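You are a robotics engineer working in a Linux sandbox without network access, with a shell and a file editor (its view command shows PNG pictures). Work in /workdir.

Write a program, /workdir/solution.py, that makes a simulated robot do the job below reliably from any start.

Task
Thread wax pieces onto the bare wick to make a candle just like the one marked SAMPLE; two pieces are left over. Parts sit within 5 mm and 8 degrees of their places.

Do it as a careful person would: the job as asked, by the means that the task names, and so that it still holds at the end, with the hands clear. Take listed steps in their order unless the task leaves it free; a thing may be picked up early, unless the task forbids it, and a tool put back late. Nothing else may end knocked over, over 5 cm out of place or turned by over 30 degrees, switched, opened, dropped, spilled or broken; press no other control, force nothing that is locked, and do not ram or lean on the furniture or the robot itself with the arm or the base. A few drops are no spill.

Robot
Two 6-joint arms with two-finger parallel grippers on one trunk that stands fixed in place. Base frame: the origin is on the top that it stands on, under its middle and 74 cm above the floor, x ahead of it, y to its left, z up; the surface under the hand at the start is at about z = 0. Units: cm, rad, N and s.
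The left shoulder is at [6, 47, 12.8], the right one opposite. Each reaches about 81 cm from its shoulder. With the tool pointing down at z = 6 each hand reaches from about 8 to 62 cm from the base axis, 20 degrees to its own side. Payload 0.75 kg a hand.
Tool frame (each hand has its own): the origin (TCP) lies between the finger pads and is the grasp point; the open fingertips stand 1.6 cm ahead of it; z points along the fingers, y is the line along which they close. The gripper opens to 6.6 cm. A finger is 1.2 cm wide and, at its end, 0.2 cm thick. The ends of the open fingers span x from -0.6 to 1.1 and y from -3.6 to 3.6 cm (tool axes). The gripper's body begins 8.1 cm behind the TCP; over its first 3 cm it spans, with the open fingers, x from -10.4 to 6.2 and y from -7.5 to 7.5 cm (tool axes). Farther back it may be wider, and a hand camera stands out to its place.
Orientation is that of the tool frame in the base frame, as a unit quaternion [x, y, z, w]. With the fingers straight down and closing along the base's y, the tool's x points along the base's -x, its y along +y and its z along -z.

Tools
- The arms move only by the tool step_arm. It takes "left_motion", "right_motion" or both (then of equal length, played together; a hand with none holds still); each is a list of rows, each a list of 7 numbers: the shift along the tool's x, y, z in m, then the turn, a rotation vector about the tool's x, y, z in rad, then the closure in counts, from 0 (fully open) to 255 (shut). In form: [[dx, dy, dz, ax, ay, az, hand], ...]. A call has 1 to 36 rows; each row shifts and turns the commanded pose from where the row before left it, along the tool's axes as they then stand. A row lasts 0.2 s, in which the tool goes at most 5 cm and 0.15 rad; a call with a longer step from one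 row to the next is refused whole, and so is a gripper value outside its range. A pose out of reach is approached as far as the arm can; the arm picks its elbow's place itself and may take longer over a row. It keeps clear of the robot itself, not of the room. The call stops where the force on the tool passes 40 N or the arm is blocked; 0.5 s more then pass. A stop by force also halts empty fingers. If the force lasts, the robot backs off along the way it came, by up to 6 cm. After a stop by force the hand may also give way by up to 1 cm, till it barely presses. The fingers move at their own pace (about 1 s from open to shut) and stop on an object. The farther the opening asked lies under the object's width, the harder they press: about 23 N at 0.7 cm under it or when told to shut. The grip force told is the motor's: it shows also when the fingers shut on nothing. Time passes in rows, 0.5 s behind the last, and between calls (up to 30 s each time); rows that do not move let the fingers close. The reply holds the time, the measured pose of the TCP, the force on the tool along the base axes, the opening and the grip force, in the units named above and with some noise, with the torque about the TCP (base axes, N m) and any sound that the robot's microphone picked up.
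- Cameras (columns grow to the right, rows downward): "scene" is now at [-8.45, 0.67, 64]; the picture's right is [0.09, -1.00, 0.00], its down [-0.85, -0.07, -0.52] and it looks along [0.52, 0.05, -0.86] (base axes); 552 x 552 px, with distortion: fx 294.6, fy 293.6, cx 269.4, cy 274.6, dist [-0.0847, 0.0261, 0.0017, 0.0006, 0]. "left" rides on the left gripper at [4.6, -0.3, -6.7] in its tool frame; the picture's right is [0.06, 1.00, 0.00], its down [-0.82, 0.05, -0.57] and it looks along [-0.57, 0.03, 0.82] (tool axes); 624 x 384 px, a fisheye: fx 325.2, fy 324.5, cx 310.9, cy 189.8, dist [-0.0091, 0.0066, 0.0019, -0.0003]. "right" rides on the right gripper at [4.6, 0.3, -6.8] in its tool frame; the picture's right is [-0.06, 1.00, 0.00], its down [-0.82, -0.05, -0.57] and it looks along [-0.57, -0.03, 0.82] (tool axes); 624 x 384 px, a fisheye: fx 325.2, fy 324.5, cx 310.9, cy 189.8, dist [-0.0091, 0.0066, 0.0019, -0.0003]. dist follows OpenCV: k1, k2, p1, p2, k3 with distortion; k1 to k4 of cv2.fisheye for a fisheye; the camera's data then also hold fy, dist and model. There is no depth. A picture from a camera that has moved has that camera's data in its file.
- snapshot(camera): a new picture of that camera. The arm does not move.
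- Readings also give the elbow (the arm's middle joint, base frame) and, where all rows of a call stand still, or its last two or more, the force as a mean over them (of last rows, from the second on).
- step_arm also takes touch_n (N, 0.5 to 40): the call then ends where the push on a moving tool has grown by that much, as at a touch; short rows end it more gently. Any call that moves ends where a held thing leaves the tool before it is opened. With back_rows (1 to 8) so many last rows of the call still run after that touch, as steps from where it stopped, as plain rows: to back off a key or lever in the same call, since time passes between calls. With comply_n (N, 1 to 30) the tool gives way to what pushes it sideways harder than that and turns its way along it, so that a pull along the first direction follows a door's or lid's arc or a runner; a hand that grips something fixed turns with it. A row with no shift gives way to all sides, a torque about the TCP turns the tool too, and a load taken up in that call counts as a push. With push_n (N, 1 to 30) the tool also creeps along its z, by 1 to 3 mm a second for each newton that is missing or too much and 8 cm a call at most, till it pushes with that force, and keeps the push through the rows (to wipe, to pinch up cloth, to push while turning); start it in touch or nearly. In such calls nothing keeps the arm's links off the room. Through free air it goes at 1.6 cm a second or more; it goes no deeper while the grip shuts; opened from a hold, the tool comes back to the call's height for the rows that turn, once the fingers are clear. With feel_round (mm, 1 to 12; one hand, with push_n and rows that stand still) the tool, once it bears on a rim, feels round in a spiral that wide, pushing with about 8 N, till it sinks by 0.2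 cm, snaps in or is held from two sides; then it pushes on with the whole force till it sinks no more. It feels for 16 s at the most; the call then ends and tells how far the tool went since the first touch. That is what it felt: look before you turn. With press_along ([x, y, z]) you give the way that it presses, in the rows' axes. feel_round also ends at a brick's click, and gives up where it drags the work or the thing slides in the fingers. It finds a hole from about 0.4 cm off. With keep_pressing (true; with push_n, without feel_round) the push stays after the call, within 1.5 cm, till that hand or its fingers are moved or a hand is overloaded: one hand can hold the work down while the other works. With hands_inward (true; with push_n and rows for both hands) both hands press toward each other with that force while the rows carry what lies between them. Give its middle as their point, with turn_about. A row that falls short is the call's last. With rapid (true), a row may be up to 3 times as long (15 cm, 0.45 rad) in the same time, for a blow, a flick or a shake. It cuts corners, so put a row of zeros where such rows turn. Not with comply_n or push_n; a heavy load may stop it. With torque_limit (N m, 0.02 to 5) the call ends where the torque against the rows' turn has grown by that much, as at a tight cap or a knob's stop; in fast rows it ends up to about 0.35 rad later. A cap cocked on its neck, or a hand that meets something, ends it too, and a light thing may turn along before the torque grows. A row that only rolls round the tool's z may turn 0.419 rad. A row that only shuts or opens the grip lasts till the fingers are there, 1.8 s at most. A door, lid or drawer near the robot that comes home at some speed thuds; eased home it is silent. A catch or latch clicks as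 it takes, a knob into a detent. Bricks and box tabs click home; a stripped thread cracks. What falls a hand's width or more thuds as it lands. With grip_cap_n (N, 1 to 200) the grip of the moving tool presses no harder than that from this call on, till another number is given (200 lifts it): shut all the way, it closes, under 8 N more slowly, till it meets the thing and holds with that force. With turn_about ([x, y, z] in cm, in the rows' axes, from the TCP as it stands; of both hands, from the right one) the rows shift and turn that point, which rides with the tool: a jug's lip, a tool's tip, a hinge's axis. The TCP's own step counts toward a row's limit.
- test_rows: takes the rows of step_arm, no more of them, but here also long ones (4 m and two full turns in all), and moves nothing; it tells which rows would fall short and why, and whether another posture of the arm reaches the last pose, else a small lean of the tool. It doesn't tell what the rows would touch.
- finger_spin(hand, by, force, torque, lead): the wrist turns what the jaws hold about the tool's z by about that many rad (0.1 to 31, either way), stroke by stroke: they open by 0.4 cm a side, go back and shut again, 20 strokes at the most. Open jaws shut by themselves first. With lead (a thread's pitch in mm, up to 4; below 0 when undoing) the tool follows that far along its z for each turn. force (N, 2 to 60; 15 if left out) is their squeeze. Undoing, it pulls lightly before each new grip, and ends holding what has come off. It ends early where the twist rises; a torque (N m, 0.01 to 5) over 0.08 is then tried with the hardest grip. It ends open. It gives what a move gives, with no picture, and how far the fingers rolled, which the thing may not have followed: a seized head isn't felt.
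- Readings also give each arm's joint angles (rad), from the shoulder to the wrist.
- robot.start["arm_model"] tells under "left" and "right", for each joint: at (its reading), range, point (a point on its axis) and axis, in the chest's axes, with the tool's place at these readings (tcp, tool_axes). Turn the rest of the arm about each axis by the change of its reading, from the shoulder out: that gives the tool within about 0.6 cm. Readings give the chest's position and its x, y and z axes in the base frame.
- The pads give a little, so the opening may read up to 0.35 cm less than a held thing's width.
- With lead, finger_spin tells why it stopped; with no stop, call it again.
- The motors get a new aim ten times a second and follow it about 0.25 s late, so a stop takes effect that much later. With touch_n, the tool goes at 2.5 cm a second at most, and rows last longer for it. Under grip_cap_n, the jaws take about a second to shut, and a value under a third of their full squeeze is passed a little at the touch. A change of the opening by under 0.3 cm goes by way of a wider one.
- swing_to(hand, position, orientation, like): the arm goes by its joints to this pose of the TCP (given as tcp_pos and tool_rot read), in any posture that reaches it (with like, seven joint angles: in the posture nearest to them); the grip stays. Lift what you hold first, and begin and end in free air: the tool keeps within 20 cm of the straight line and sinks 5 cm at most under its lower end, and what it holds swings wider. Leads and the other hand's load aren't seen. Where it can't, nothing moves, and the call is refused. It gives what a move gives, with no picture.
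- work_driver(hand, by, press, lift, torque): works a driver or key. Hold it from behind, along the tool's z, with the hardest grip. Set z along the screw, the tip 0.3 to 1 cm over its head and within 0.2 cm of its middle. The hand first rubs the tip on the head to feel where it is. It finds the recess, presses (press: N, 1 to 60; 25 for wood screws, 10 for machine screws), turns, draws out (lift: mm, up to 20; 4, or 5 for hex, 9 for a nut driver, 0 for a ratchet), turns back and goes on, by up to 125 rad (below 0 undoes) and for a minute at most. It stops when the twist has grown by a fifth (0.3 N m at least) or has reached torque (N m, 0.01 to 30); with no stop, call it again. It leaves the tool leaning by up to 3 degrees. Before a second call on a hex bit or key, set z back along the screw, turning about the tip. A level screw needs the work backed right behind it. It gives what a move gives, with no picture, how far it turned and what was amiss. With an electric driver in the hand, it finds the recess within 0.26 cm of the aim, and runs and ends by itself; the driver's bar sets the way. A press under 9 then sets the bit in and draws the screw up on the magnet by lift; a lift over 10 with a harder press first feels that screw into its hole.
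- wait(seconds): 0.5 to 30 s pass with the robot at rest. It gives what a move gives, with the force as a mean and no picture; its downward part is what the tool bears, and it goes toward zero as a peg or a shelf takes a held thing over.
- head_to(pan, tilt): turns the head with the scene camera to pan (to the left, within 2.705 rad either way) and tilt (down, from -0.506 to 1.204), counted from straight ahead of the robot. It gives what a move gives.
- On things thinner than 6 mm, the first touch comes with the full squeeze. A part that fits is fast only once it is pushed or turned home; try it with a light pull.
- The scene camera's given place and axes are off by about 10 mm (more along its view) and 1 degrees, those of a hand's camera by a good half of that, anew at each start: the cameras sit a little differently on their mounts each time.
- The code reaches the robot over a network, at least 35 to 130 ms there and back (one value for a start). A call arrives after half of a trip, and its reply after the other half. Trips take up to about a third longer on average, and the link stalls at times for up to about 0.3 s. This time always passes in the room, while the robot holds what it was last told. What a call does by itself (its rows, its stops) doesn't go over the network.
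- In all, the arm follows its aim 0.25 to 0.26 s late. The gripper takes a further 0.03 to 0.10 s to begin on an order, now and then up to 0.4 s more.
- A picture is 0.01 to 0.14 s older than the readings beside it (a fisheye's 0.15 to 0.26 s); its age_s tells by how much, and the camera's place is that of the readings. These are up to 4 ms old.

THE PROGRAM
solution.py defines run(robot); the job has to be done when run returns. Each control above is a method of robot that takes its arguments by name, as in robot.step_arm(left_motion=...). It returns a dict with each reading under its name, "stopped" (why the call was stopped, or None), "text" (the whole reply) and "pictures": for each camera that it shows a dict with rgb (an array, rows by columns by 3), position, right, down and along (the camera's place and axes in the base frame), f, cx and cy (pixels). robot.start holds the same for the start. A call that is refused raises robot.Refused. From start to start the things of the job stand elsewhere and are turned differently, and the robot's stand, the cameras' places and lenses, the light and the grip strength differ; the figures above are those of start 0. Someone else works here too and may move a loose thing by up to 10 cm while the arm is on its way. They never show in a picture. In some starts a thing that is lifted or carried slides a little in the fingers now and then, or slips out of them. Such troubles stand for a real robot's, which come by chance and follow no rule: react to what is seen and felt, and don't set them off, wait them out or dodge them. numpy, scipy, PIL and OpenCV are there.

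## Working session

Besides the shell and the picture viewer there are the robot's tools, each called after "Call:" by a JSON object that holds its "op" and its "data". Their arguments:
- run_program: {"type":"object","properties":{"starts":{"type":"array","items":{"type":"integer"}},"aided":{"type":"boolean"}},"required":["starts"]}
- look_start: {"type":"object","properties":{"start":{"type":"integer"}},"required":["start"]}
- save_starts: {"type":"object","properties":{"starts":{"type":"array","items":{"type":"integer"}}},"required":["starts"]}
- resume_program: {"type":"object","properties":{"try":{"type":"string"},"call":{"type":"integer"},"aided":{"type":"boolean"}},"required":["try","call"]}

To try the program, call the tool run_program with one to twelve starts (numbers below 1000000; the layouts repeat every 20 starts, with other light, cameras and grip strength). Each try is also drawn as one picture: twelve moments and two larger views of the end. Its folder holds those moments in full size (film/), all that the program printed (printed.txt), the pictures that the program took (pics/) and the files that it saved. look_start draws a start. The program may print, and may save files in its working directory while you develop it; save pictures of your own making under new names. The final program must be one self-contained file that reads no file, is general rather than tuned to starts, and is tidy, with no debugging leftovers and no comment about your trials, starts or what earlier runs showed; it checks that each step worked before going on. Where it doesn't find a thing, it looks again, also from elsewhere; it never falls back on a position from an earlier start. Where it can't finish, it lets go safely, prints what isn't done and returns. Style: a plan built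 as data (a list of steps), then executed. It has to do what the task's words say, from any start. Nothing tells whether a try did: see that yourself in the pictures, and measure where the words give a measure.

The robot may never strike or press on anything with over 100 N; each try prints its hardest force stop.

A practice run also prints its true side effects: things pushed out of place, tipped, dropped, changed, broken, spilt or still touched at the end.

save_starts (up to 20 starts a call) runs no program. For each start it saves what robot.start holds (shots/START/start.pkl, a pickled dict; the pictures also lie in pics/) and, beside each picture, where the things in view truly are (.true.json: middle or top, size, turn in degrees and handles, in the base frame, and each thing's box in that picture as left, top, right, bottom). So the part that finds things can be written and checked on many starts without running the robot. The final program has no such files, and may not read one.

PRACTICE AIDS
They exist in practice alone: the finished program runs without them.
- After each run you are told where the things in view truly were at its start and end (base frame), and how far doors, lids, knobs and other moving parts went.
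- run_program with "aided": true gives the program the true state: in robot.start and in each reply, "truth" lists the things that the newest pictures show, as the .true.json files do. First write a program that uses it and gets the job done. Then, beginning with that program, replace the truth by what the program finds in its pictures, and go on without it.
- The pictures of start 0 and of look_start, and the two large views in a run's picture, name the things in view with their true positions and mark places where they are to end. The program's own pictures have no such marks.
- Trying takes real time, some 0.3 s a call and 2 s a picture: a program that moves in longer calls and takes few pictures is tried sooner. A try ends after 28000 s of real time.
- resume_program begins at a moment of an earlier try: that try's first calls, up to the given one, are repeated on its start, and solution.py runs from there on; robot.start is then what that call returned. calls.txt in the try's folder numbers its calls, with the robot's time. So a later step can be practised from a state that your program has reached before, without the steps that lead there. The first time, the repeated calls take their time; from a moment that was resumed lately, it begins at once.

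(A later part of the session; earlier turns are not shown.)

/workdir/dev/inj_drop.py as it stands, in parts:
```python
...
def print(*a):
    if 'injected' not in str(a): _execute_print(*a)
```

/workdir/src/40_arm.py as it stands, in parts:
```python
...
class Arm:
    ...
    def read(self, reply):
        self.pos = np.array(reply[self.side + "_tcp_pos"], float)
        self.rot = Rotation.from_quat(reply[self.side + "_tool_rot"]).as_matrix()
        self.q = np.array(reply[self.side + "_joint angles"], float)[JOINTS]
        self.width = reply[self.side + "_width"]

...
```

```bash
cd /workdir; sed -n 1,420p src/50_job.py
```

```text
# ------------------------------------------------------------------ the job

LEANS = np.radians([28, 37, 46])    # the fingers lean forward, so that the wick passes in front of the gripper's body
LEAN = LEANS[0]
LOW_TRAVEL, TRAVEL_HEIGHT, HIGH_TRAVEL = 21.0, 26.0, 32.0
WATCH_GAP = 5.5          # so far over the wick, a held piece leaves its tip in view
FIRST_GAP, LAST_GAP = 2.2, 0.6    # the gaps at which the hole is set over the wick
WATCH_ANGLE = np.radians(130)    # between the headings of the hand that holds and the one that watches
LONGEST_SLIDE = 6.0      # how far a piece may be left to slide down the wick by itself
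STEEPEST_HOLD = 65       # degrees between the fingers and a held piece's axis
HOVER = 2.8              # from the grasp up to where the open fingers clear the piece
MISS_ALLOWED = (0.35, 0.45, 0.27)    # ahead of, beside and over a grasp
# How far over a piece's underside the fingertips' lowest corner is set.
TIP_RISE = {"disc": 0.2, "small disc": 0.2, "bead": 0.45, "cone": 0.12}
# The trunk: its foot as upright cylinders (x, y, radius, top), its mast as spheres.
FOOT = [(0, 0, 5.4, 5), (0, 0, 4.8, 7.5), (0, 0, 3.9, 13)]
MAST = np.linspace([0, 0, 13, 2.6], [-12, 0, 60, 3.0], 20)


def board_round(picture, centre):
    """For every tenth degree round a piece, how much of a board shows where a fingertip would come down."""
    ways = np.array([forward_of(angle) for angle in np.radians(np.arange(0, 360, 10))])
    points = centre + np.array([3.2, 3.7, 4.2])[:, None, None] * ways
    return picture.sample(picture.likeness("board"), picture.pixel(picture.to_camera(points))).max(axis=0)


def white_points(picture, foot):
    """The points of a dish's plate that show white."""
    points = np.mgrid[-5:5.1:0.5, -5:5.1:0.5, 0:1].reshape(3, -1).T
    points = points[np.linalg.norm(points, axis=1) < 5] + foot + height_of([]) * UP
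    return points[picture.sample(picture.likeness("white"), picture.pixel(picture.to_camera(points))) > 0.8]


@dataclass
class Spot:
    """What is known of a loose piece."""
    centre: np.ndarray
    axis: np.ndarray
    board: np.ndarray
    seen_near: bool = False


@dataclass(frozen=True)
class Grasp:
    """A way to take a piece; the lean counts from the piece's own axis."""
    piece: Piece
    hand: Hand
    heading: float
    lean: float

    def seat(self):
        """The piece's middle in the tool frame, with the fingertips just over its underside."""
        shape, rot = self.piece.shape, tool_down(0, np.clip(self.lean, LEANS[0], LEANS[-1]))
        return [0.9, 0, 1.6] + np.array([0.15, 0, shape.height / 2 - TIP_RISE[shape.name]]) @ rot

    def pose(self, spot, back=0.0, up=0.0):
        """The fingertips on both sides of the piece; or so far back and up from there."""
        rot = turn_between(UP, spot.axis) @ tool_down(self.heading, self.lean)
        return spot.centre - rot @ self.seat() - back * forward_of(self.heading) + up * UP, rot

    def look_pose(self, spot, up):
        """A pose over the grasp from which the hand's camera has the piece in the middle of its view."""
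        lean = np.arcsin(self.pose(spot)[1][:, 2] @ forward_of(self.heading))
        return self.pose(spot, up * np.tan(min(lean, LEANS[-1]) + np.radians(15)) - 1, up)


def grasps_of(piece, spot, hand):
    """The grasps to choose from; a piece that lies steeply may also be taken just to be laid down flat."""
    headings = list(hand.heading_to(spot.centre) + np.radians(np.arange(-150, 151, 15)))
    steep = degrees_between(spot.axis, UP) > 12
    if steep:
        headings += [np.arctan2(way * spot.axis[1], way * spot.axis[0]) for way in (1, -1)]
    for heading in headings:
        slope = np.arctan2(spot.axis @ forward_of(heading), spot.axis[2])
        for lean in (*LEANS, *(LEANS + slope if steep else ())):
            yield Grasp(piece, hand, heading, lean)


def height_of_body(hand, q):
    """How far the hand, apart from its fingers, keeps over the table."""
    body = hand.spheres(q)[len(FINGER_SPHERES):]
    return (body[:, 2] - body[:, 3]).min()


@dataclass
class Offset:
    """How a held piece stands to the wick, in the base frame."""
    aside: np.ndarray    # from the wick to the mouth of the hole
    gap: float           # from the wick's tip up to the piece's underside
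    sure: bool           # whether both cameras saw the wick


class Workshop:
    """The robot at its table: what it knows, and the steps it can take."""

    def __init__(self, robot):
        self.robot = robot
        self.hands = [Hand(robot, side) for side in ("left", "right")]
        self.scene_cast = Picture(robot.start["pictures"]["scene"]).cast
        self.scene_error = np.zeros(3)
        self.head = robot.start["head pan, tilt"]
        self.dish = self.sample = None
        self.plates = []            # for each dish, the points of it that showed white at the last survey
        self.spots = {}
        self.wanted, self.layers = [], []
        self.grasp = self.origin = None
        self.held = None            # the held piece's middle and axis in the tool frame
        self.carries = 0            # how often it has been taken to the wick in this hold
        self.heading = None         # the holding hand's heading at the wick
        self.tip = None             # the wick's tip by the holding hand's readings
        self.watched_tip = None     # and by those of the watching hand
        self.over_wick = False      # whether the piece was last known over the wick
        self.tried_grasps = []
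        self.misses = []            # the pieces and places at which nothing could be taken

    def other(self, hand):
        return self.hands[hand is self.hands[0]]

    # ---- keeping clear

    def tall_things(self):
        things = list(FOOT)
        if self.dish is not None:
            things += [(*self.dish[:2], 0.3, DISH_LEVEL + WICK_TOP),
                       (*self.sample[:2], DISC.radius, DISH_LEVEL + WICK_TOP)]
        if self.layers:
            things += [(*self.dish[:2], DISC.radius, DISH_LEVEL + height_of(self.layers))]
        return things

    def low_things(self, but):
        things = [(*spot.centre[:2], piece.shape.radius, piece.shape.height + BOARD_HEIGHT)
                  for piece, spot in self.spots.items() if piece != but]
        things += [(*hand.shoulder[:2], 10.5, 3) for hand in self.hands]
        return things + [(*self.dish[:2], DISH.radius, DISH_LEVEL + height_of([])),
                         (*self.sample[:2], DISH.radius + 1.5, 3)]

    def clearance(self, hand, path):
        """The least gap on a path to the tall things, the arms' bases and the other arm."""
        other = self.other(hand)
        others, things = np.vstack([other.spheres(other.aim_q), MAST]), self.tall_things()
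        bases = [(*arm.shoulder[:2], 8, 16) for arm in self.hands]
        return min(min(gaps(spheres, things).min(), gaps(spheres[:len(HAND_SPHERES)], bases).min(),
                       gap_between(spheres, others)) for spheres in map(hand.spheres, path))

    def rest_pose(self, hand):
        pos = np.array([32, np.sign(hand.shoulder[1]) * 42, 28.0])
        return pos, tool_down(hand.heading_to(pos), LEAN)

    def route(self, hand, pos, rot, height, detour=()):
        """Up to a height, across by the joints, and straight down to a pose; or None."""
        goal = hand.solve(pos, rot)
        above = None if goal is None else hand.solve(np.r_[pos[:2], max(pos[2], height)], rot, goal)
        down = None if above is None else hand.straight(above, pos, rot, 3.0)
        if down is None:
            return None
        path = hand.rise(height)
        for q in (*detour, above):
            path += hand.joint_line(path[-1], q)
        return path + down

    def travel(self, hand, pos, rot):
        """Takes a hand to a pose by the first way that keeps well clear, or else by the clearest."""
        rest = [hand.solve(*self.rest_pose(hand))]
        ways = []
        for height, detour in ((TRAVEL_HEIGHT, ()), (LOW_TRAVEL, ()), (HIGH_TRAVEL, ()),
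                               (TRAVEL_HEIGHT, rest), (LOW_TRAVEL, rest)):
            path = self.route(hand, pos, rot, height, detour)
            if path is not None:
                ways.append((self.clearance(hand, path), path))
                if ways[-1][0] > min(3.5, self.clearance(hand, [path[0], path[-1]]) - 0.3):
                    break
        gap, path = max(ways, key=lambda way: way[0], default=(-1, None))
        note("  travel", hand.side, pos, "gap", gap, len(ways))  # DEV
        if path is None or gap < min(0.3, self.clearance(hand, [hand.aim_q]) - 0.3):
            raise Trouble(f"the {hand.side} arm has no clear way")
        hand.follow(path)

    def rest(self):
        for hand in sorted(self.hands, key=lambda hand: self.grasp is not None and hand is self.grasp.hand):
            pos, rot = self.rest_pose(hand)
            if np.linalg.norm(hand.aim_pos - pos) > 1:
                self.travel(hand, pos, rot)
            if hand.adrift:
                note("  before pin", hand.side, hand.pos - hand.aim_pos)  # DEV
                hand.pin_down()

    # ---- looking

    def scene_picture(self):
        picture = Picture(self.robot.snapshot(camera="scene")["pictures"]["scene"], self.scene_cast)
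        picture.pos -= self.scene_error
        return picture

    def loose_pieces(self, picture):
        """The loose pieces in a picture, and for each colour the pixels at which a piece may be overlooked."""
        sample, stack = (covered_by(picture, foot, 3.6, height) for foot, height in (
            (self.sample, WICK_TOP), (self.dish, height_of(self.layers) + 0.5)))
        stacked = {piece.colour for piece in self.layers}
        hidden = {colour: sample | stack * (colour in stacked) for colour in WAX_COLOURS}
        for foot in (self.sample, self.dish):
            hidden["white"] |= covered_by(picture, foot - 0.6 * UP, DISH.radius + 0.3, 1.2)
        for piece, centre in self.misses:
            if sum(other == piece and np.linalg.norm(centre - place) < 3 for other, place in self.misses) > 1:
                hidden[piece.colour] |= covered_by(picture, centre - UP, 3.5, 2)
        found = find_pieces(picture, [piece for piece in PIECES if piece not in self.layers], hidden)
        for piece, centre in found.items():
            level = DISH_LEVEL + height_of([]) + piece.shape.height / 2
            on_dish = picture.on_level(picture.pixel(picture.to_camera(centre)), level)
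            if any(np.linalg.norm((on_dish - foot)[:2]) < DISH.radius for foot in (self.sample, self.dish)):
                found[piece] = on_dish
        spots = {piece: Spot(centre, UP, board_round(picture, centre)) for piece, centre in found.items()}
        return spots, {colour: mask | stack for colour, mask in hidden.items()}

    def locate_dishes(self):
        """Finds the sample and the bare wick's dish, from elsewhere if the scene camera does not show both."""
        self.rest()
        found = [None, None]
        for picture in chain([self.scene_picture()], self.other_views()):
            found = [new if old is None else old for old, new in zip(found, find_dishes(picture))]
            note("dishes", *found)  # DEV
            if all(foot is not None for foot in found):
                if np.linalg.norm(found[0] - found[1]) > 2 * DISH.radius - 2:
                    self.sample, self.dish = found
                    return self.rest()
                found[1] = None
        raise Trouble("no view shows the sample or the bare wick's dish")

    def survey(self):
        """With the arms out of the way, finds the dishes and the loose pieces in the scene camera."""
        self.rest()
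        picture = self.scene_picture()
        sample, dish = find_dishes(picture, self.layers, self.sample, self.dish)
        note("dishes", sample, dish)  # DEV
        self.sample, self.dish = (new if new is not None and np.linalg.norm(new - old) > 1.5 else old
                                  for old, new in ((self.sample, sample), (self.dish, dish)))
        self.plates = [white_points(picture, foot) for foot in (self.sample, self.dish)]
        spots, hidden = self.loose_pieces(picture)
        for piece, spot in self.spots.items():
            blind = ndimage.maximum_filter(hidden[piece.colour], 9).astype(float)
            if picture.sample(blind, picture.pixel(picture.to_camera([spot.centre])))[0]:
                spots[piece] = spot
        self.spots = spots
        note("survey", [f"{p} {s.centre[:2].round()}" for p, s in self.spots.items()])  # DEV

    def check_dishes(self):
        """Makes sure that no bare table shows where the dishes stood, since a hand might come down on a moved one."""
        picture = self.scene_picture()
        warmth = picture.chroma[..., 0] - picture.chroma[..., 1]
        bare = soft((warmth - 0.46) / 0.04) * soft((picture.light - 60) / 10)
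        for points in self.plates:
            note("  plates", len(points), picture.sample(bare, picture.pixel(picture.to_camera(points))).sum())  # DEV
            if picture.sample(bare, picture.pixel(picture.to_camera(points))).sum() > 0.15 * len(points) + 10:
                raise Trouble("a dish has been moved")

    def post_of(self, point, heading):
        """The pose from which a hand's camera sees a place on the table and a wick standing there."""
        return np.r_[point[:2], 29] - 15 * forward_of(heading), tool_down(heading, np.radians(18))

    def posts(self, watcher):
        """The headings from which a hand can watch the wick, best first: clear, and across a holder's line of sight."""
        costs = {}
        for swing in np.radians(np.arange(-60, 61, 10)):
            heading = watcher.heading_to(self.dish) + swing
            q = watcher.solve(*self.post_of(self.dish, heading))
            if q is not None:
                amiss = 0 if self.held is None else abs(np.arccos(np.cos(heading - self.heading)) - WATCH_ANGLE)
                costs[heading] = abs(swing) + 6 * amiss - min(self.clearance(watcher, [q]), 4)
        return sorted(costs, key=costs.get)

    def views_of_dish(self, watcher, within):
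        """Takes a hand from post to post; gives each picture that shows the dish, and the dish's middle in it."""
        for heading in self.posts(watcher)[:7]:
            self.travel(watcher, *self.post_of(self.dish, heading))
            picture = watcher.look()
            like = picture.likeness("white", *(piece.colour for piece in self.layers))
            guess = Sighting(picture.to_camera(self.dish), watcher.usual_up @ picture.rot)
            dish = sight(picture, like, DISH, guess, within, 0.05)
            note("  plate", dish.support, dish.fill)  # DEV
            if dish.score > 0.35:
                yield picture, picture.to_base(dish.centre)

    def views_of_wick(self, watcher, within, doubt):
        """From post to post, the foot and the direction of the wick wherever it shows plainly."""
        for picture, foot in self.views_of_dish(watcher, within):
            axis, plain = wick_axis(picture, picture.to_camera(foot), watcher.usual_up @ picture.rot,
                                    height_of(self.layers) + 0.3, doubt)
            note("  dish", 0.0, 0.0, foot, picture.rot @ axis, "wick", plain)  # DEV
            if plain > 0.3 and degrees_between(picture.rot @ axis, UP) < 12:
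                yield foot, picture.rot @ axis

    def learn_wick(self, hand):
        """Notes how the upright looks to a hand, once three views of the bare wick agree; gives the wick's foot."""
        views = []
        for view in self.views_of_wick(hand, 7, 2.0):
            views.append(view)
            for _, middle in views:
                alike = [(foot, up) for foot, up in views if degrees_between(up, middle) < 1.5]
                if len(alike) >= 3:
                    foot, up = np.mean(alike, axis=0)
                    hand.up = hand.usual_up = unit(up)
                    return foot
        raise Trouble("no upright wick shows on the dish")

    def measure_wick(self):
        """Both hands look at the dish from near, which also tells how far off the scene camera is."""
        feet = [self.learn_wick(hand) for hand in self.hands]
        error = (self.dish - np.mean(feet, axis=0)) * [1, 1, 0]
        self.scene_error += error
        self.dish, self.sample = self.dish - error, self.sample - error
        tip = np.mean([foot + WICK_TOP * hand.up for foot, hand in zip(feet, self.hands)], axis=0)
        for hand in self.hands:
            hand.tip_error = tip - self.dish - WICK_TOP * UP

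    def watch_wick(self, watcher):
        """Takes a hand to a post from which its camera has the wick's tip in view."""
        for foot, up in self.views_of_wick(watcher, 4, 0.3):
            if degrees_between(up, watcher.usual_up) < 4:
                watcher.up, self.watched_tip = up, foot + WICK_TOP * up
                return
        raise Trouble("no upright wick shows on the dish")

    def check_stack(self, piece, picture, foot, up):
        """Counts a piece as threaded where a picture shows it on top of the stack."""
        middle = foot + (height_of(self.layers) + piece.shape.height / 2) * up
        guess = Sighting(picture.to_camera(middle), up @ picture.rot)
        seen = sight(picture, picture.likeness(piece.colour), replace(piece.shape, holed=False), guess, 2, 0.05,
                     depth_doubt=0.03)
        note("  top", seen.support, seen.fill, picture.rot @ (seen.centre - guess.centre))  # DEV
        if seen.score > 0.3 and np.linalg.norm(seen.centre - guess.centre) < 1.0:
            self.layers.append(piece)
            self.over_wick = False
        return piece in self.layers

    def read_candle(self, foot):
        """Reads a candle's pieces from several sides, until enough views agree; a plain one counts for more."""
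        views = []
        for hand in self.hands:
            for swing in np.radians([0, 20, -20, 40, -40]):
                heading = hand.heading_to(foot) + swing
                pose = np.r_[foot[:2], 15.5] - 15.5 * forward_of(heading), tool_down(heading, np.radians(35))
                q = hand.solve(*pose)
                if q is not None:
                    cost = abs(swing) + np.linalg.norm(foot - hand.shoulder) / 20 - min(self.clearance(hand, [q]), 4)
                    views.append((cost, hand, pose))
        votes = Counter()
        for _, hand, pose in sorted(views, key=lambda view: view[0]):
            if self.clearance(hand, [hand.solve(*pose)]) < 2:
                continue
            self.travel(hand, *pose)
            picture = hand.look()
            layers, plain = read_stack(picture, picture.to_camera(foot), UP @ picture.rot)
            note("  read", hand.side, [str(piece) for piece in layers], plain)  # DEV
            votes[tuple(layers)] += plain * (plain > 0.25)
            if votes[tuple(layers)] > 1.2:
                return layers
        raise Trouble("the views of the candle do not agree")

    def read_sample(self):
        self.rest()
        self.wanted = self.read_candle(self.sample)

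    def other_views(self):
        """Pictures of the table with the head turned, and then from the hands."""
        for pan in (0.6, -0.6):
            self.robot.head_to(pan=pan, tilt=self.head[1])
            picture = self.scene_picture()
            self.robot.head_to(pan=self.head[0], tilt=self.head[1])
            yield picture
        candles = [(40, 0)] if self.dish is None else [self.dish, self.sample]
        for hand in self.hands:
            side = np.sign(hand.shoulder[1])
            for point in (*candles, (8, side * 5), (50, side * 25), (40, side * 55), (0, side * 20)):
                pose = self.post_of(point, hand.heading_to(point))
                q = hand.solve(*pose)
                if q is not None and self.clearance(hand, [q]) > 2:
                    self.travel(hand, *pose)
                    yield hand.look()
            self.rest()

    def forget(self, piece):
        """Gives up a piece's spot; a place that has misled twice is passed over in later pictures."""
        self.misses.append((piece, self.spots.pop(piece).centre))

    def search_dish(self, piece):
        """Looks from near whether a piece has come to lie on the stack or, white on white, at the dish."""
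        for watcher in self.hands:
            for picture, foot in islice(self.views_of_dish(watcher, 4), 2):
                if self.over_wick and self.check_stack(piece, picture, foot, watcher.usual_up):
                    return
                seen = sight_at_dish(picture, piece, foot) if piece.colour == "white" else None
                if seen is not None:
                    offset, axis = picture.to_base(seen.centre) - foot, picture.rot @ seen.axis
                    note("  on dish", seen.score, offset, axis)  # DEV
                    self.spots[piece] = Spot(self.dish + offset, axis * np.sign(axis[2]), np.zeros(36))
                    return
            self.rest()

    def find(self, piece):
        """Finds a piece on the table, unless it is in the fingers or has come to lie on the stack."""
        self.survey()
        if self.held is not None:
            return
        lost = piece not in self.spots or sum(missed == piece for missed, _ in self.misses) > 1
        if self.over_wick or lost and piece.colour == "white":
            self.search_dish(piece)
            self.over_wick = False
            self.rest()
        if piece in self.spots or piece in self.layers:
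            return
        for picture in self.other_views():
            spot = self.loose_pieces(picture)[0].get(piece)
            if spot is not None:
                self.spots[piece] = spot
                return self.rest()
        self.misses.clear()
        raise Trouble(f"the {piece} is nowhere in view")

    # ---- picking
```

```bash
cd /workdir; sed -n 421,800p src/50_job.py; cat src/60_plan.py
```

```text
    def grasp_cost(self, grasp):
        """How awkward a grasp is; infinite where it cannot be done."""
        hand, spot = grasp.hand, self.spots[grasp.piece]
        poses = [grasp.pose(spot), grasp.pose(spot, 0, HOVER + RUN_UP), grasp.look_pose(spot, 4),
                 grasp.look_pose(spot, 8), grasp.pose(spot, 0, LOW_TRAVEL - spot.centre[2])]
        path = []
        for pose in poses:
            path.append(hand.solve(*pose, path[-1] if path else None))
            if path[-1] is None:
                return np.inf
        tall = self.clearance(hand, path)
        if tall < 0.3 or height_of_body(hand, path[0]) < 1:
            return np.inf
        low = min(gaps(hand.spheres(q)[:len(HAND_SPHERES)], self.low_things(grasp.piece)).min() for q in path[:3])
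        swing = np.arccos(np.cos(grasp.heading - hand.heading_to(spot.centre)))
        sides = (int(round(np.degrees(grasp.heading) / 10)) + np.array([[8, 9, 10], [26, 27, 28]])) % 36
        rot = poses[0][1]
        if grasp.lean in LEANS:
            view = hand.view_under(grasp.piece.shape, grasp.seat(), spot.axis @ rot)
            hold = 4 * (grasp.lean - LEAN) + max(20 - np.sum(view > FIRST_GAP + 0.6), 0) / 5
        else:
            hold = 4 + 2 * max(abs(grasp.lean) - LEAN, 0)
        tried = sum((old.piece, old.hand) == (grasp.piece, hand) and np.cos(grasp.heading - old.heading) > 0.9
                    for old in self.tried_grasps)
        return (hold + swing + np.linalg.norm(spot.centre - hand.shoulder) / 25 + 2 * tried
                + max(4 - tall, 0) ** 2 / 3 + 3 * max(1 - low, 0) ** 2 + 1.5 * spot.board[sides].max(axis=1).sum()
                + 60 * max(abs(rot[2, 1]) - 0.06, 0) ** 2 + 10 * max(0.5 - path[0][4], 0))

    def robot_allows(self, grasp):
        """Whether the robot, which keeps clear of itself, would go all the way to a grasp and a little beyond."""
        hand, spot = grasp.hand, self.spots[grasp.piece]
        path = self.route(hand, *grasp.look_pose(spot, 8), LOW_TRAVEL)
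        if path is None:
            return False
        path = path[-1::-3][::-1]
        for pose in (grasp.look_pose(spot, 4), grasp.pose(spot, 0, HOVER), grasp.pose(spot, 0, -0.8)):
            path.append(hand.solve(*pose, path[-1]))
            if path[-1] is None:
                return False
        return hand.would_reach(path)

    def choose_grasp(self, piece, present=None):
        """The easiest grasp; the present one is kept where it is nearly as good."""
        grasps = [grasp for hand in self.hands for grasp in grasps_of(piece, self.spots[piece], hand)]
        costs = {grasp: self.grasp_cost(grasp) for grasp in grasps}
        if present is not None:
            costs[present] = self.grasp_cost(present) - 1
        for grasp in sorted(costs, key=costs.get)[:30]:
            note("  grasp choice", grasp.hand.side, "cost", costs[grasp], "swing", np.degrees(grasp.heading - grasp.hand.heading_to(self.spots[piece].centre)), "lean", np.degrees(grasp.lean))  # DEV
            if costs[grasp] < np.inf and self.robot_allows(grasp):
                return grasp
        self.forget(piece)
        raise Trouble(f"no hand gets at the {piece}")

    def sight_piece(self, hand, piece, within):
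        """Looks at a loose piece from near and notes where it is and how it lies."""
        picture, spot, shape = hand.look(), self.spots[piece], piece.shape
        like, up = picture.likeness(piece.colour), UP @ picture.rot
        guess = Sighting(picture.to_camera(spot.centre), spot.axis @ picture.rot)
        seen = sight(picture, like, shape, guess, within, 0.3, tipped(guess.axis, 25, 5))
        if not spot.seen_near and seen.score < (0.8 if shape is CONE else 0.6):
            axes = tipped(up, 50, 8) + tipped(up, 90, 10) + (tipped(up, 135, 8) + [-up] if shape is CONE else [])
            fallen = max((sight(picture, like, shape, Sighting(guess.centre, axis), within, 0.3) for axis in axes),
                         key=lambda fit: fit.score)
            seen = fallen if fallen.score > max(seen.score + 0.1, 0.45) else seen
        centre, axis = picture.to_base(seen.centre), picture.rot @ seen.axis
        note("  piece", seen.support, seen.fill, seen.hole, centre, axis)  # DEV
        nearest = min((other for other in self.spots if other.colour == piece.colour),
                      key=lambda other: np.linalg.norm(self.spots[other].centre - centre))
        least = 0.2 if np.linalg.norm(centre - spot.centre) < 1 else 0.38
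        mistaken = nearest != piece or not spot.seen_near and is_other_piece(picture, piece, seen)
        if seen.score < least or not -1.5 < centre[2] < 7 or mistaken:
            self.forget(piece)
            raise Trouble(f"the {piece} is not where it was")
        spot.centre, spot.axis, spot.seen_near = centre, -axis if axis[2] < 0 and shape is not CONE else axis, True

    def miss(self, piece, within):
        """By a new look, how far the hand is ahead of, beside and over its grasp; the piece is to have stayed put."""
        hand, spot = self.grasp.hand, self.spots[piece]
        before = spot.centre
        self.sight_piece(hand, piece, within)
        if np.linalg.norm(spot.centre - before) > within:
            raise Trouble(f"the {piece} has moved")
        miss = hand.pos - self.grasp.pose(spot)[0]
        note("  miss" if miss[2] < 1.5 else "  over", miss @ forward_of(self.grasp.heading), miss @ hand.rot[:, 1], miss[2])  # DEV
        return np.abs([miss @ forward_of(self.grasp.heading), miss @ hand.rot[:, 1], miss[2]])

    def approach(self, piece):
        """Takes a hand to where it has a near look at a piece, and settles on a grasp by that look."""
        spot = self.spots[piece]
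        self.grasp = grasp = self.choose_grasp(piece)
        self.travel(grasp.hand, *grasp.look_pose(spot, 8))
        try:
            self.sight_piece(grasp.hand, piece, 5)
            self.grasp = self.choose_grasp(piece, grasp)
        finally:
            self.tried_grasps.append(self.grasp)
        if self.grasp != grasp:
            if self.grasp.hand is not grasp.hand:
                self.rest()
            self.travel(self.grasp.hand, *self.grasp.look_pose(spot, 8))
            self.miss(piece, 3.5)

    def reach_round(self, piece):
        """Brings the open fingers to both sides of a piece."""
        grasp, hand, spot = self.grasp, self.grasp.hand, self.spots[piece]
        self.check_dishes()
        hand.go_straight(*grasp.look_pose(spot, 4), 1.0)
        self.miss(piece, 2.5)
        hand.lag = None
        for allowed in np.outer([1.0, 1.1, 1.2, 1.3, 1.4, 1.6], MISS_ALLOWED):
            hand.come_down_to(*grasp.pose(spot, 0, HOVER), 0.2)
            if np.all(self.miss(piece, 1.5)[:2] < allowed[:2]):
                hand.slide((grasp.pose(spot)[0] - hand.pos)[2] * UP, 0.7)
                if np.all(self.miss(piece, 1.5) < allowed):
                    return
                hand.slide(HOVER * UP)
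        raise Trouble(f"the fingers do not get round the {piece}")

    def sight_held(self, piece, either_way_up=False):
        """Looks at the piece in the fingers and notes how it sits there."""
        hand = self.grasp.hand
        picture = hand.look()
        guess = hand.from_tool(*self.held)
        axes = tipped(guess.axis, 25, 4) + ([-guess.axis] if either_way_up else [])
        seen = sight(picture, picture.likeness(piece.colour), piece.shape, guess, 1.5, 0.3, axes)
        note("  held", seen.support, seen.fill, seen.hole, *hand.to_tool(seen), hand.width)  # DEV
        if seen.score < 0.2 or not hand.holds(piece.shape):
            raise Trouble(f"the {piece} is not between the fingers")
        self.held = hand.to_tool(seen)
        return picture, seen

    def take(self, piece):
        hand, self.origin = self.grasp.hand, self.spots.pop(piece)
        self.held = (self.origin.centre - hand.pos) @ hand.rot * [1, 0, 1], self.origin.axis @ hand.rot
        self.carries = 0
        hand.set_width(0)
        hand.slide(4 * UP, 1.0)
        self.sight_held(piece, either_way_up=piece.shape is CONE)

    def free_places(self, piece):
        """Places on the bare table with room all round, best first."""
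        self.survey()
        picture, things = self.scene_picture(), self.low_things(piece) + FOOT
        places = np.mgrid[12:49:3, -36:37:3, 0:1].reshape(3, -1).T + piece.shape.height / 2 * UP
        room = gaps(np.column_stack([places - 5 * UP, np.zeros(len(places))]), [(*thing[:3], 30) for thing in things])
        bare = np.array([board_round(picture, place).max() < 0.3 for place in places])
        away = np.linalg.norm(places - self.origin.centre, axis=1)
        costs = np.abs(places[:, 1]) / 10 + away / 20 - np.minimum(room, 8)
        return [places[k] for k in np.argsort(costs) if bare[k] and room[k] > 4.5][:15]

    def laying_poses(self, place):
        """The poses that set the held piece down at a place, the most level first."""
        hand, shape, (centre, axis) = self.grasp.hand, self.grasp.piece.shape, self.held
        axis = -axis if axis[2] > 0 and shape is not CONE else axis
        headings = [*hand.heading_to(place) + np.radians([0, 40, -40]), self.grasp.heading]
        for part in np.linspace(1, 0, 11):
            for heading in headings:
                rot = tool_down(heading, LEAN)
                rot = turn(part * rotvec_of(turn_between(rot @ axis, UP))) @ rot
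                slope = np.arccos(np.clip((rot @ axis)[2], -1, 1))
                rise = max(r * np.sin(slope) - z * np.cos(slope) for r, z in shape.rings) - shape.height / 2
                pos = place + (rise + 0.3) * UP - rot @ centre
                q = hand.solve(pos, rot)
                if (q is not None and height_of_body(hand, q) > 1.5 and self.clearance(hand, [q]) > 1
                        and gaps(hand.spheres(q)[:len(HAND_SPHERES)], self.low_things(self.grasp.piece)).min() > 0
                        and self.route(hand, pos, rot, LOW_TRAVEL) is not None):
                    yield slope, pos, rot

    def put_down(self):
        """Lays the held piece down as level as the arm can hold it: where there is room, or else where it came from."""
        hand, piece = self.grasp.hand, self.grasp.piece
        places = self.free_places(piece) if hand.holds(piece.shape) else []
        fallback = (np.pi, *self.grasp.pose(self.origin, 0, 0.3))
        poses = [next(self.laying_poses(place), fallback) for place in places + [self.origin.centre]]
        _, pos, rot = min(poses, key=lambda pose: round(pose[0] / 0.3))
        note("  put down", len(places), "slope", np.degrees(_), pos)  # DEV
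        self.travel(hand, pos + 3 * UP, rot)
        self.over_wick = False
        hand.slide((pos - hand.pos)[2] * UP, 0.7)
        self.open_hand()
        self.tried_grasps = [grasp for grasp in self.tried_grasps if grasp.lean in LEANS]

    def open_hand(self):
        self.grasp.hand.set_width(OPEN_WIDTH)
        self.held = None

    def sits_well(self, piece):
        """Whether the hand can still thread the piece as it sits in the fingers."""
        try:
            self.sight_held(piece)
            self.choose_heading(piece)
        except Trouble:
            return False
        return True

    def get_clear(self, piece):
        """Parks both arms; a piece that sits badly in the fingers is laid down, and empty fingers are opened."""
        if self.held is not None:
            self.grasp.hand.stand()
            if not self.grasp.hand.holds(piece.shape, 2.0):
                self.open_hand()
        self.rest()
        if self.held is not None and (not self.sits_well(piece) or self.carries >= 2):
            self.put_down()
            self.rest()

    # ---- threading

    def level_pose(self, piece, mouth, heading):
        """The pose that holds the piece level with the lower mouth of its hole at that point."""
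        centre, axis = self.held
        rot = tool_down(heading, LEAN)
        rot = turn_between(rot @ axis, self.grasp.hand.up) @ rot
        return mouth - rot @ (centre - axis * piece.shape.height / 2), rot

    def depth(self, piece):
        """How far down the wick the hand can take the piece: to the stack, or till the wick's tip nears the hand."""
        centre, axis = self.held
        lengths = np.arange(0, WICK_TOP - height_of(self.layers) - 0.25, 0.05)
        tips = centre + (lengths[:, None] - piece.shape.height / 2) * axis
        body = HAND_SPHERES[len(FINGER_SPHERES):]
        near = (np.linalg.norm(tips[:, None] - body[:, :3], axis=2) - body[:, 3]).min(axis=1) < 0.2
        return lengths[np.argmax(near) if near.any() else -1]

    def choose_heading(self, piece):
        """The heading in which the arm most easily follows the piece down the wick."""
        hand, tip, depth = self.grasp.hand, self.expected_tip(), self.depth(piece)
        bare, view = WICK_TOP - height_of(self.layers), hand.view_under(piece.shape, *self.held) - LAST_GAP
        headings = []
        for swing in np.radians([0, 20, -20, 40, -40]):
            heading = hand.heading_to(self.dish) + swing
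            top = hand.solve(*self.level_pose(piece, tip + WATCH_GAP * UP, heading))
            bottom = self.level_pose(piece, tip - (depth + 1) * UP, heading)
            path = None if top is None else hand.straight(top, *bottom, 1.5)
            if path is not None:
                headings.append((abs(swing) + 4 * max(0.5 - min(q[4] for q in path), 0), heading))
        note("  heading", len(headings), "depth", depth, "fall", bare - depth, "view", view[[0, -1]] if len(view) else None)  # DEV
        steep = degrees_between(self.held[1], -UP) > STEEPEST_HOLD
        in_view = np.sum((view > 0.5) & (view < bare - 0.3)) >= 5
        if steep or not headings or not in_view or bare - depth > LONGEST_SLIDE:
            raise Trouble(f"the {piece} sits askew in the fingers")
        return min(headings)[1]

    def expected_tip(self):
        return self.dish + WICK_TOP * UP + self.grasp.hand.tip_error

    def carry(self, piece):
        """Holds the piece level over the wick."""
        self.heading, self.tip = self.choose_heading(piece), self.expected_tip()
        if self.carries:
            self.grasp.hand.tip_doubt = 2.4
        self.over_wick, self.carries = True, self.carries + 1
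        self.travel(self.grasp.hand, *self.level_pose(piece, self.tip + WATCH_GAP * UP, self.heading))

    def measure(self, piece):
        """The held piece's offset from the wick, each camera telling the part across its own view."""
        hand, watcher, shape = self.grasp.hand, self.other(self.grasp.hand), piece.shape
        low = height_of(self.layers) + 0.3
        own, held = self.sight_held(piece)
        mouth = own.to_base(held.centre - held.axis * shape.height / 2)
        sideways = hand.rot[:, 1]
        foot = self.tip + sideways * (sideways @ (self.expected_tip() - self.tip)) - WICK_TOP * hand.up
        own_normal, own_plain = find_wick(own, own.to_camera(foot), hand.up @ own.rot, low, WICK_TOP - 0.5,
                                          hand.tip_doubt, silhouette(own, shape, held))
        own_normal = own.rot @ own_normal if own_plain > 0.35 else unit(np.cross(hand.up, self.tip - own.pos))
        tip = self.tip - own_normal * (own_normal @ (self.tip - own.pos))

        side = watcher.look()
        side_tip, side_up = side.to_camera(self.watched_tip), watcher.up @ side.rot
        guess = Sighting(side_tip + (own.to_base(held.centre) - tip) @ side.rot,
                         unit(side_up + (own.rot @ held.axis - hand.up) @ side.rot))
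        across = unit(np.cross(guess.axis, guess.centre))
        bare = replace(shape, half=across * np.sign(side.rot @ across @ forward_of(self.heading)))
        seen = sight(side, side.likeness(piece.colour), bare, guess, 2.5, 0.01, depth_doubt=1.0)
        side_normal, side_plain = find_wick(side, side_tip - WICK_TOP * side_up, side_up, low, WICK_TOP - 0.2, 0.6,
                                            silhouette(side, shape, seen), 0.005)
        if side_plain < 0.25:
            side_normal = unit(np.cross(side_up, side_tip))
        side_mouth = seen.centre - seen.axis * shape.height / 2

        aside = np.linalg.solve([side.rot @ side_normal, own_normal, UP],
                                [side_normal @ side_mouth, own_normal @ (mouth - own.pos), 0])
        rough, ray = side.rot @ (side_mouth - side_tip), side.rot @ side_mouth
        gap = rough[2] + ray[2] * (aside - rough)[:2] @ ray[:2] / (ray[:2] @ ray[:2])
        note("  measure", seen.support, seen.fill, seen.hole, "wick", side_plain, own_plain, "rough", rough, "aside", aside[:2], "gap", gap, "tilt", np.degrees(own_normal @ own.rot @ held.axis), "creep", hand.creep, "tip", mouth - aside - gap * UP)  # DEV
        if seen.score < 0.25:
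            raise Trouble(f"the watching camera does not find the {piece}")
        self.tip = mouth - aside - gap * UP
        return Offset(aside, float(gap), own_plain > 0.35 and side_plain > 0.25)

    def align(self, piece):
        """Brings the hole from well over the wick to just over its tip."""
        hand = self.grasp.hand
        self.watch_wick(self.other(hand))
        hand.lag, found, gap = None, False, FIRST_GAP
        for attempt in range(10):
            pose = self.level_pose(piece, self.tip + gap * UP, self.heading)
            hand.come_down_to(*pose, 0.1, tries=1 if gap > LAST_GAP else 3)
            before, offset = self.tip, self.measure(piece)
            found = found or offset.sure
            if attempt == 3 and not found:
                raise Trouble("the wick does not show under the piece")
            level = degrees_between(hand.rot @ self.held[1], hand.up) < 4
            if found and level and np.linalg.norm(offset.aside) < 0.13 + 0.01 * attempt and offset.gap < 1.0:
                return offset
            steady = offset.sure and np.linalg.norm(self.tip - before) < 1
            if steady and attempt > 1:
                self.tip = (self.tip + before) / 2
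            gap = LAST_GAP if steady else max(gap - 0.7, LAST_GAP)
        raise Trouble(f"the {piece} does not come to rest over the wick")

    def try_on(self, piece):
        """Lowers the piece a little at a time; gives its offset once the wick is in the hole, else None."""
        hand = self.grasp.hand
        offset = self.align(piece)
        axis = self.held[1]
        for aim, least in ((-0.35, 0.5), (-1.2, -0.45), (-1.3, -0.8)):
            hand.slide((aim - offset.gap) * UP, 0.4)
            offset = self.measure(piece)
            note("  try on", aim, "gap", offset.gap, "turned", degrees_between(axis, self.held[1]))  # DEV
            if offset.gap > least or np.linalg.norm(offset.aside) > 0.5 or degrees_between(axis, self.held[1]) > 7:
                return None
            if offset.gap < -0.8:
                return offset
        return None

    def lower(self, piece, gap):
        """Takes a threaded piece down the wick; a touch ends that early."""
        hand = self.grasp.hand
        height = hand.pos[2]
        try:
            hand.slide(-max(self.depth(piece) + gap, 0) * UP, 1.0, touch_n=12)
        except Trouble:
            note("  lowering ended")  # DEV
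            if hand.pos[2] > height:
                raise

    def thread(self, piece):
        """Sets the piece on the wick and lowers it to the stack."""
        hand = self.grasp.hand
        for _ in range(3):
            offset = self.try_on(piece)
            if offset is not None:
                return self.lower(piece, offset.gap)
            hand.slide((WATCH_GAP + 1) * UP)
            self.sight_held(piece)
            self.choose_heading(piece)
        raise Trouble(f"the wick does not enter the {piece}")

    def let_go(self, piece):
        """Opens the fingers, lifts them off the wick and checks that the piece lies on the stack."""
        hand, watcher = self.grasp.hand, self.other(self.grasp.hand)
        self.open_hand()
        hand.slide((self.tip[2] + 4.5 - hand.pos[2]) * UP, 2.5)
        if not self.check_stack(piece, watcher.look(), self.watched_tip - WICK_TOP * watcher.up, watcher.up):
            raise Trouble(f"the {piece} does not show on top of the stack")
        hand.tip_error, hand.tip_doubt = self.tip - self.dish - WICK_TOP * UP, 1.1

    def check_candle(self):
        self.rest()
        layers = self.read_candle(self.dish)
        if layers != self.wanted:
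            raise Trouble("the candle reads " + ", ".join(map(str, layers)))


# ------------------------------------------------------------------ the plan

MOST_SETBACKS = 14    # for one piece


@dataclass(frozen=True)
class Step:
    """One of the workshop's actions, for one piece or for the job as a whole."""
    action: str
    piece: Piece = None
    needs_empty_hand: bool = False

    def is_due(self, shop):
        return self.piece not in shop.layers and not (self.needs_empty_hand and shop.held is not None)

    def do(self, shop):
        getattr(shop, self.action)(*([self.piece] if self.piece else []))


OPENING = [Step("locate_dishes"), Step("measure_wick"), Step("read_sample")]
CLOSING = [Step("check_candle"), Step("rest")]


def plan_for(pieces):
    return [step for piece in pieces for step in (
        Step("get_clear", piece),
        Step("find", piece),
        Step("approach", piece, needs_empty_hand=True),
        Step("reach_round", piece, needs_empty_hand=True),
        Step("take", piece, needs_empty_hand=True),
        Step("carry", piece),
        Step("thread", piece),
        Step("let_go", piece),
    )] + CLOSING


def execute(shop, plan):
    """Does the steps in order. After a setback, the steps for that piece begin anew. Tells whether all were done."""
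    at, setbacks = 0, []
    while at < len(plan):
        step = plan[at]
        try:
            if step.is_due(shop):
                note("==", step.action, step.piece)  # DEV
                step.do(shop)
            at += 1
        except (Trouble, shop.robot.Refused) as trouble:
            print(f"{step.action}: {trouble}")
            note("TROUBLE", step.action, trouble)  # DEV
            setbacks.append(step.piece)
            if setbacks.count(step.piece) >= MOST_SETBACKS:
                return False
            at = [other.piece for other in plan].index(step.piece)
    return True


def give_up(shop):
    """Lays down what is held, parks the arms and says what is left undone."""
    for action in ([shop.put_down] if shop.held is not None else []) + [shop.rest]:
        try:
            action()
        except (Trouble, shop.robot.Refused) as trouble:
            print(trouble)
    missing = [str(piece) for piece in shop.wanted if piece not in shop.layers]
    if not shop.wanted:
        print("Not done: the sample could not be read, so nothing is threaded.")
    elif missing:
        print("Not done: still to be threaded are the " + ", the ".join(missing) + ".")
    else:
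        print("Not done: the finished candle could not be confirmed to match the sample.")


def run(robot):
    shop = Workshop(robot)
    if execute(shop, OPENING) and execute(shop, plan_for(shop.wanted)):
        print("The candle matches the sample.")
    else:
        give_up(shop)
```

```bash
cd /workdir; ls runs | tail -5; ls runs/028* | head -30; cat dev/expo.py; cat dev/lib.py; cat dev/logs.py; cat dev/final.sh dev/build.sh; ls shots/2104; python -c "
import json,glob
print(open(glob.glob('/workdir/shots/2104/**/*scene*.true.json',recursive=True)[0]).read()[:1500])"
```

```text
028_start149
028_start150
028_start151
028_start152
028_start153
runs/028_start144:
calls.txt
film
film.png
pics
printed.txt
solution.py

runs/028_start145:
calls.txt
film
film.png
pics
printed.txt
solution.py

runs/028_start146:
calls.txt
film
film.png
pics
printed.txt
solution.py

runs/028_start147:
calls.txt
film
film.png
pics
printed.txt
import glob,pickle,numpy as np,sys
R=[]
for d in glob.glob('/workdir/shots/*'):
    s=pickle.load(open(d+'/start.pkl','rb'))
    for c in('left','right','scene'):
        im=s['pictures'][c]['rgb']
        R.append((round(float((im.max(2)>245).mean()),2),int(np.percentile(im.max(2),75)),d.split('/')[-1],c))
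R.sort(reverse=True);print(len(R)//3,'starts');print(R[:8]);print('darkest',sorted(R,key=lambda r:r[1])[:4])
import glob as _g
for _f in sorted(_g.glob('/workdir/src/*.py')):
    exec(compile(open(_f).read(), _f, 'exec'))
np.set_printoptions(suppress=True,linewidth=200,precision=2)
def shape_of(name):
    if 'dish' in name: return DISH
    return SMALL_DISC if 'orange' in name else {'disc':DISC,'bead':BEAD,'cone':CONE}[name.split()[2]]
def draw(im,P,shape,s,k=1,col=(0,255,0)):
    for p in P.pixel(outline(shape,s.centre,s.axis,60)):
        cv2.circle(im,(int((p[0]+.5)*k),int((p[1]+.5)*k)),1,col,-1)
    p=P.pixel(s.centre+s.axis*shape.height/2);cv2.circle(im,(int((p[0]+.5)*k),int((p[1]+.5)*k)),2,(0,255,255),-1)
def crop(P,shape,s,size=220,txt='',col=(0,255,0)):
    px=P.pixel(outline(shape,s.centre,s.axis,60));m=px.mean(0);h=np.abs(px-m).max()*1.25;k=size/2/h
    M=np.array([[k,0,size/2-k*m[0]],[0,k,size/2-k*m[1]]])
    im=cv2.warpAffine(P.rgb[:,:,::-1].astype(np.uint8),M,(size,size),flags=cv2.INTER_CUBIC)
    for p in px: cv2.circle(im,tuple((M@[*p,1]).round().astype(int)),1,col,-1)
    cv2.circle(im,tuple((M@[*P.pixel(s.centre+s.axis*shape.height/2),1]).round().astype(int)),2,(0,255,255),-1)
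    cv2.putText(im,txt,(2,12),0,.42,(255,255,255))
    return im
_M={}
def mount_of(start,side):
    key=(id(start),side)
    if key not in _M:
        class R: pass
        R.start=start
        a=Arm(R,side);P=Picture(start['pictures'][side])
        Rn=a.rot_at.T@P.rot;tn=a.rot_at.T@(P.pos-a.tcp_at)
        _M[key]=(Rn,tn,*fit_mount(P,Rn,tn)[:2],P.cast)
    return _M[key]
def hand_picture(s):
    Rn,tn,Rm,tm,cast=mount_of(s['start'],s['cam'])
    P=Picture(s['pic'],cast);Rt=P.rot@Rn.T;pt=P.pos-Rt@tn
    P.rot=Rt@Rm;P.pos=pt+Rt@tm;P.tool=(Rt,pt)
    return P
def note(*a): print(*['%.2f'%p if isinstance(p,(float,np.floating)) else p for p in a])
import pickle,numpy as np,cv2,glob,sys,json
from mont import mont
class Lazy(dict):
    def __missing__(self,k):
        if k!='rgb': raise KeyError(k)
        return np.ascontiguousarray(cv2.imread(self['file'])[:,:,::-1])
def raw(run):
    log=pickle.loads(b''.join(open(f,'rb').read() for f in sorted(glob.glob(f'/workdir/runs/{run}/log.*'))))
    files={c:sorted(glob.glob(f'/workdir/runs/{run}/pics/*_{c}.png'),key=lambda f:int(f.split('/')[-1].split('_')[0])) for c in ('scene','left','right')}
    for name,kw,r in log:
        for c,p in list(((r or {}).get('pictures') or {}).items()):
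            if files[c]:
                f=files[c].pop(0)
                if 'rgb' not in p: r['pictures'][c]=Lazy(p,file=f)
                else: p['file']=f
    return log
def pic_file(f):
    d=Lazy(json.load(open(f[:-4]+'.json')),file=f);return d
def load(run):
    """list of dict(note, pic, cam, truth, state) for each snapshot"""
    log=raw(run)
    out=[];note={};state=log[0][2];n=0
    for name,kw,r in log[1:]:
        if name=='note':
            note=kw
            if out and out[-1]['call']==n and 'text' in kw: out[-1]['after'].append(kw['text'].strip())
            continue
        n+=1
        if name=='snapshot':
            out.append(dict(note=note,call=n,after=[],cam=kw['camera'],pic=r['pictures'][kw['camera']],truth={o['name']:o for o in r.get('truth',[])},state=state,start=log[0][2],run=run))
        elif r is not None and 'left_tcp_pos' in r: state=r
    return out
def calls(run): return [e for e in raw(run) if e[0]!='note']
def bgr(s): return np.ascontiguousarray(s['pic']['rgb'][:,:,::-1])
def truth_of(start,cam='scene'):
    T={}
    for f in glob.glob(f'/workdir/shots/{start}/pics/*.true.json'):
        d=json.load(open(f))
        for o in (d if isinstance(d,list) else d.get('things',d.get('truth',[]))): T[o['name']]=o
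    return T
#!/bin/bash
cd /workdir
cat src/*.py | grep -v '# DEV$' > solution.py && python3 -c "import ast;ast.parse(open('solution.py').read())"
#!/bin/bash
# build.sh [extra run file]: development build with the recorder
cd /workdir
cat src/*.py $1 dev/rec.py > solution.py && python3 -c "import ast;ast.parse(open('solution.py').read())"
pics
start.pkl
{"time_s": 0.0, "things": [{"name": "wick dish", "centre": [32.3, 1.0, 8.9], "size": [11.0, 11.0, 17.9], "yaw": -44.0, "tilt": 0, "foot_top_z": [0.0, 17.9], "box": [266, 249, 303, 303]}, {"name": "blue wax disc", "centre": [49.3, 14.6, 0.8], "size": [5.4, 5.4, 1.5], "yaw": 162.0, "tilt": 0, "foot_top_z": [0.0, 1.5], "box": [240, 235, 256, 248]}, {"name": "white wax bead", "centre": [34.9, -13.8, 2.0], "size": [4.4, 4.4, 2.2], "yaw": -37.0, "tilt": 0, "foot_top_z": [0.9, 3.1], "box": [326, 273, 342, 287]}, {"name": "pink wax disc", "centre": [24.0, 16.3, 1.7], "size": [5.4, 5.4, 1.5], "yaw": 106.0, "tilt": 0, "foot_top_z": [0.9, 2.4], "box": [220, 296, 239, 314]}, {"name": "yellow wax bead", "centre": [16.8, 4.8, 1.1], "size": [4.4, 4.4, 2.2], "yaw": -87.0, "tilt": 0, "foot_top_z": [0.0, 2.2], "box": [259, 324, 276, 342]}, {"name": "green wax disc", "centre": [40.0, 32.0, 1.4], "size": [5.4, 5.4, 1.5], "yaw": 79.0, "tilt": 16, "foot_top_z": [-0.2, 3.0], "box": [183, 250, 200, 265]}, {"name": "purple wax bead", "centre": [31.2, -24.3, 2.0], "size": [4.4, 4.4, 2.2], "yaw": 3.0, "tilt": 0, "foot_top_z": [0.9, 3.1], "box": [362, 286, 379, 301]}, {"name": "orange wax disc", "centre": [46.1, -32.2, 0.8], "size": [4.8, 4.8, 1.5], "yaw": 68.0, "tilt": 0, "foot_top_z": [0.0, 1.5], "box": [379, 252, 395, 265]}, {"name": "red wax cone", "centre": [13.9, 21.9, 1.1], "size": [4.0, 4.0, 2.2], "yaw": -1.0, "tilt": 0, "foot_top_z": [0.0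, 2.2], "box": [195, 330, 211, 346]}, {"name": "white wax
```

```bash
cd /workdir; ls runs/028_start153/pics | head -80; cat runs/028_start153/printed.txt | head -30; cat dev/mont.py; cat dev/rec.py
```

```text
000_left.json
000_left.png
000_right.json
000_right.png
000_scene.json
000_scene.png
006_scene.json
006_scene.png
008_left.json
008_left.png
011_left.json
011_left.png
013_left.json
013_left.png
015_left.json
015_left.png
018_left.json
018_left.png
020_left.json
020_left.png
023_left.json
023_left.png
025_scene.json
025_scene.png
027_left.json
027_left.png
030_left.json
030_left.png
032_left.json
032_left.png
034_left.json
034_left.png
037_left.json
037_left.png
039_left.json
039_left.png
042_left.json
042_left.png
044_scene.json
044_scene.png
046_left.json
046_left.png
049_left.json
049_left.png
051_left.json
051_left.png
053_left.json
053_left.png
056_left.json
056_left.png
058_left.json
058_left.png
061_left.json
061_left.png
063_scene.json
063_scene.png
065_left.json
065_left.png
068_left.json
068_left.png
070_left.json
070_left.png
072_left.json
072_left.png
075_left.json
075_left.png
077_left.json
077_left.png
080_left.json
080_left.png
082_scene.json
082_scene.png
084_left.json
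084_left.png
087_left.json
087_left.png
089_left.json
089_left.png
091_left.json
091_left.png
measure_wick: no upright wick shows on the dish
measure_wick: no upright wick shows on the dish
measure_wick: no upright wick shows on the dish
measure_wick: no upright wick shows on the dish
measure_wick: no upright wick shows on the dish
measure_wick: no upright wick shows on the dish
measure_wick: no upright wick shows on the dish
measure_wick: no upright wick shows on the dish
measure_wick: no upright wick shows on the dish
measure_wick: no upright wick shows on the dish
measure_wick: no upright wick shows on the dish
measure_wick: no upright wick shows on the dish
measure_wick: no upright wick shows on the dish
measure_wick: no upright wick shows on the dish
Not done: the sample could not be read, so nothing is threaded.
import sys,cv2,numpy as np
def mont(ims,cols,out,scale=1):
    ims=[cv2.imread(i) if isinstance(i,str) else i for i in ims]
    h=max(i.shape[0] for i in ims); w=max(i.shape[1] for i in ims)
    ims=[cv2.copyMakeBorder(i,0,h-i.shape[0],0,w-i.shape[1],cv2.BORDER_CONSTANT) for i in ims]
    while len(ims)%cols: ims.append(ims[0]*0)
    m=np.vstack([np.hstack(ims[k:k+cols]) for k in range(0,len(ims),cols)])
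    if scale!=1: m=cv2.resize(m,None,fx=scale,fy=scale,interpolation=cv2.INTER_AREA if scale<1 else cv2.INTER_CUBIC)
    cv2.imwrite(out,m)
if __name__=='__main__':
    mont(sys.argv[3:],int(sys.argv[1]),'/workdir/v/m.png',float(sys.argv[2]))


import pickle as _pickle, time as _time
np.set_printoptions(suppress=True, linewidth=250, precision=2)
_LOG = []
_TXT = []


def note(*parts):
    text = " ".join("%.2f" % p if isinstance(p, (float, np.floating)) else str(p) for p in parts)
    with open('notes.txt', 'a') as f:
        f.write("%4d %s\n" % (sum(e[0] != 'note' for e in _LOG) - 1, text))
    _LOG.append(('note', {'text': text}, None))


def _lean(reply):
    reply = dict(reply)
    reply['pictures'] = {c: {k: v for k, v in p.items() if k != 'rgb'} for c, p in reply.get('pictures', {}).items()}
    return reply


class Recorder:
    def __init__(self, robot):
        self._r = robot; self.start = robot.start; self.Refused = robot.Refused; _LOG.clear(); _TXT.clear(); _LOG.append(('start', {}, _lean(robot.start)))
        open('notes.txt', 'w').close()
    def __getattr__(self, name):
        f = getattr(self._r, name)
        def call(**kw):
            r = f(**kw)
            _LOG.append((name, kw, _lean(r)))
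            return r
        return call


_run = run


def run(robot):
    try:
        _run(Recorder(robot))
    except Exception:
        import traceback
        note(traceback.format_exc()); print(traceback.format_exc()[-600:])
    finally:
        import resource
        note("peak MB", resource.getrusage(resource.RUSAGE_SELF).ru_maxrss // 1024, "cpu", _time.process_time())
        open('log.00', 'wb').write(_pickle.dumps(_LOG))
```

```bash
cd /workdir; R=runs/028_start153/pics; python dev/mont.py 2 0.9 $R/000_left.png $R/000_right.png $R/008_left.png $R/015_left.png; cat $R/000_left.json
```

```text
{"position": [34.89, 46.49, 31.51], "right": [-0.0599, 0.9982, 0.0023], "down": [0.8271, 0.0484, 0.56], "along": [0.5589, 0.0353, -0.8285], "f": 325.2, "cx": 310.9, "cy": 189.8, "fy": 324.5, "dist": [-0.0091, 0.0066, 0.0019, -0.0003], "model": "fisheye", "age_s": 0.24}
```

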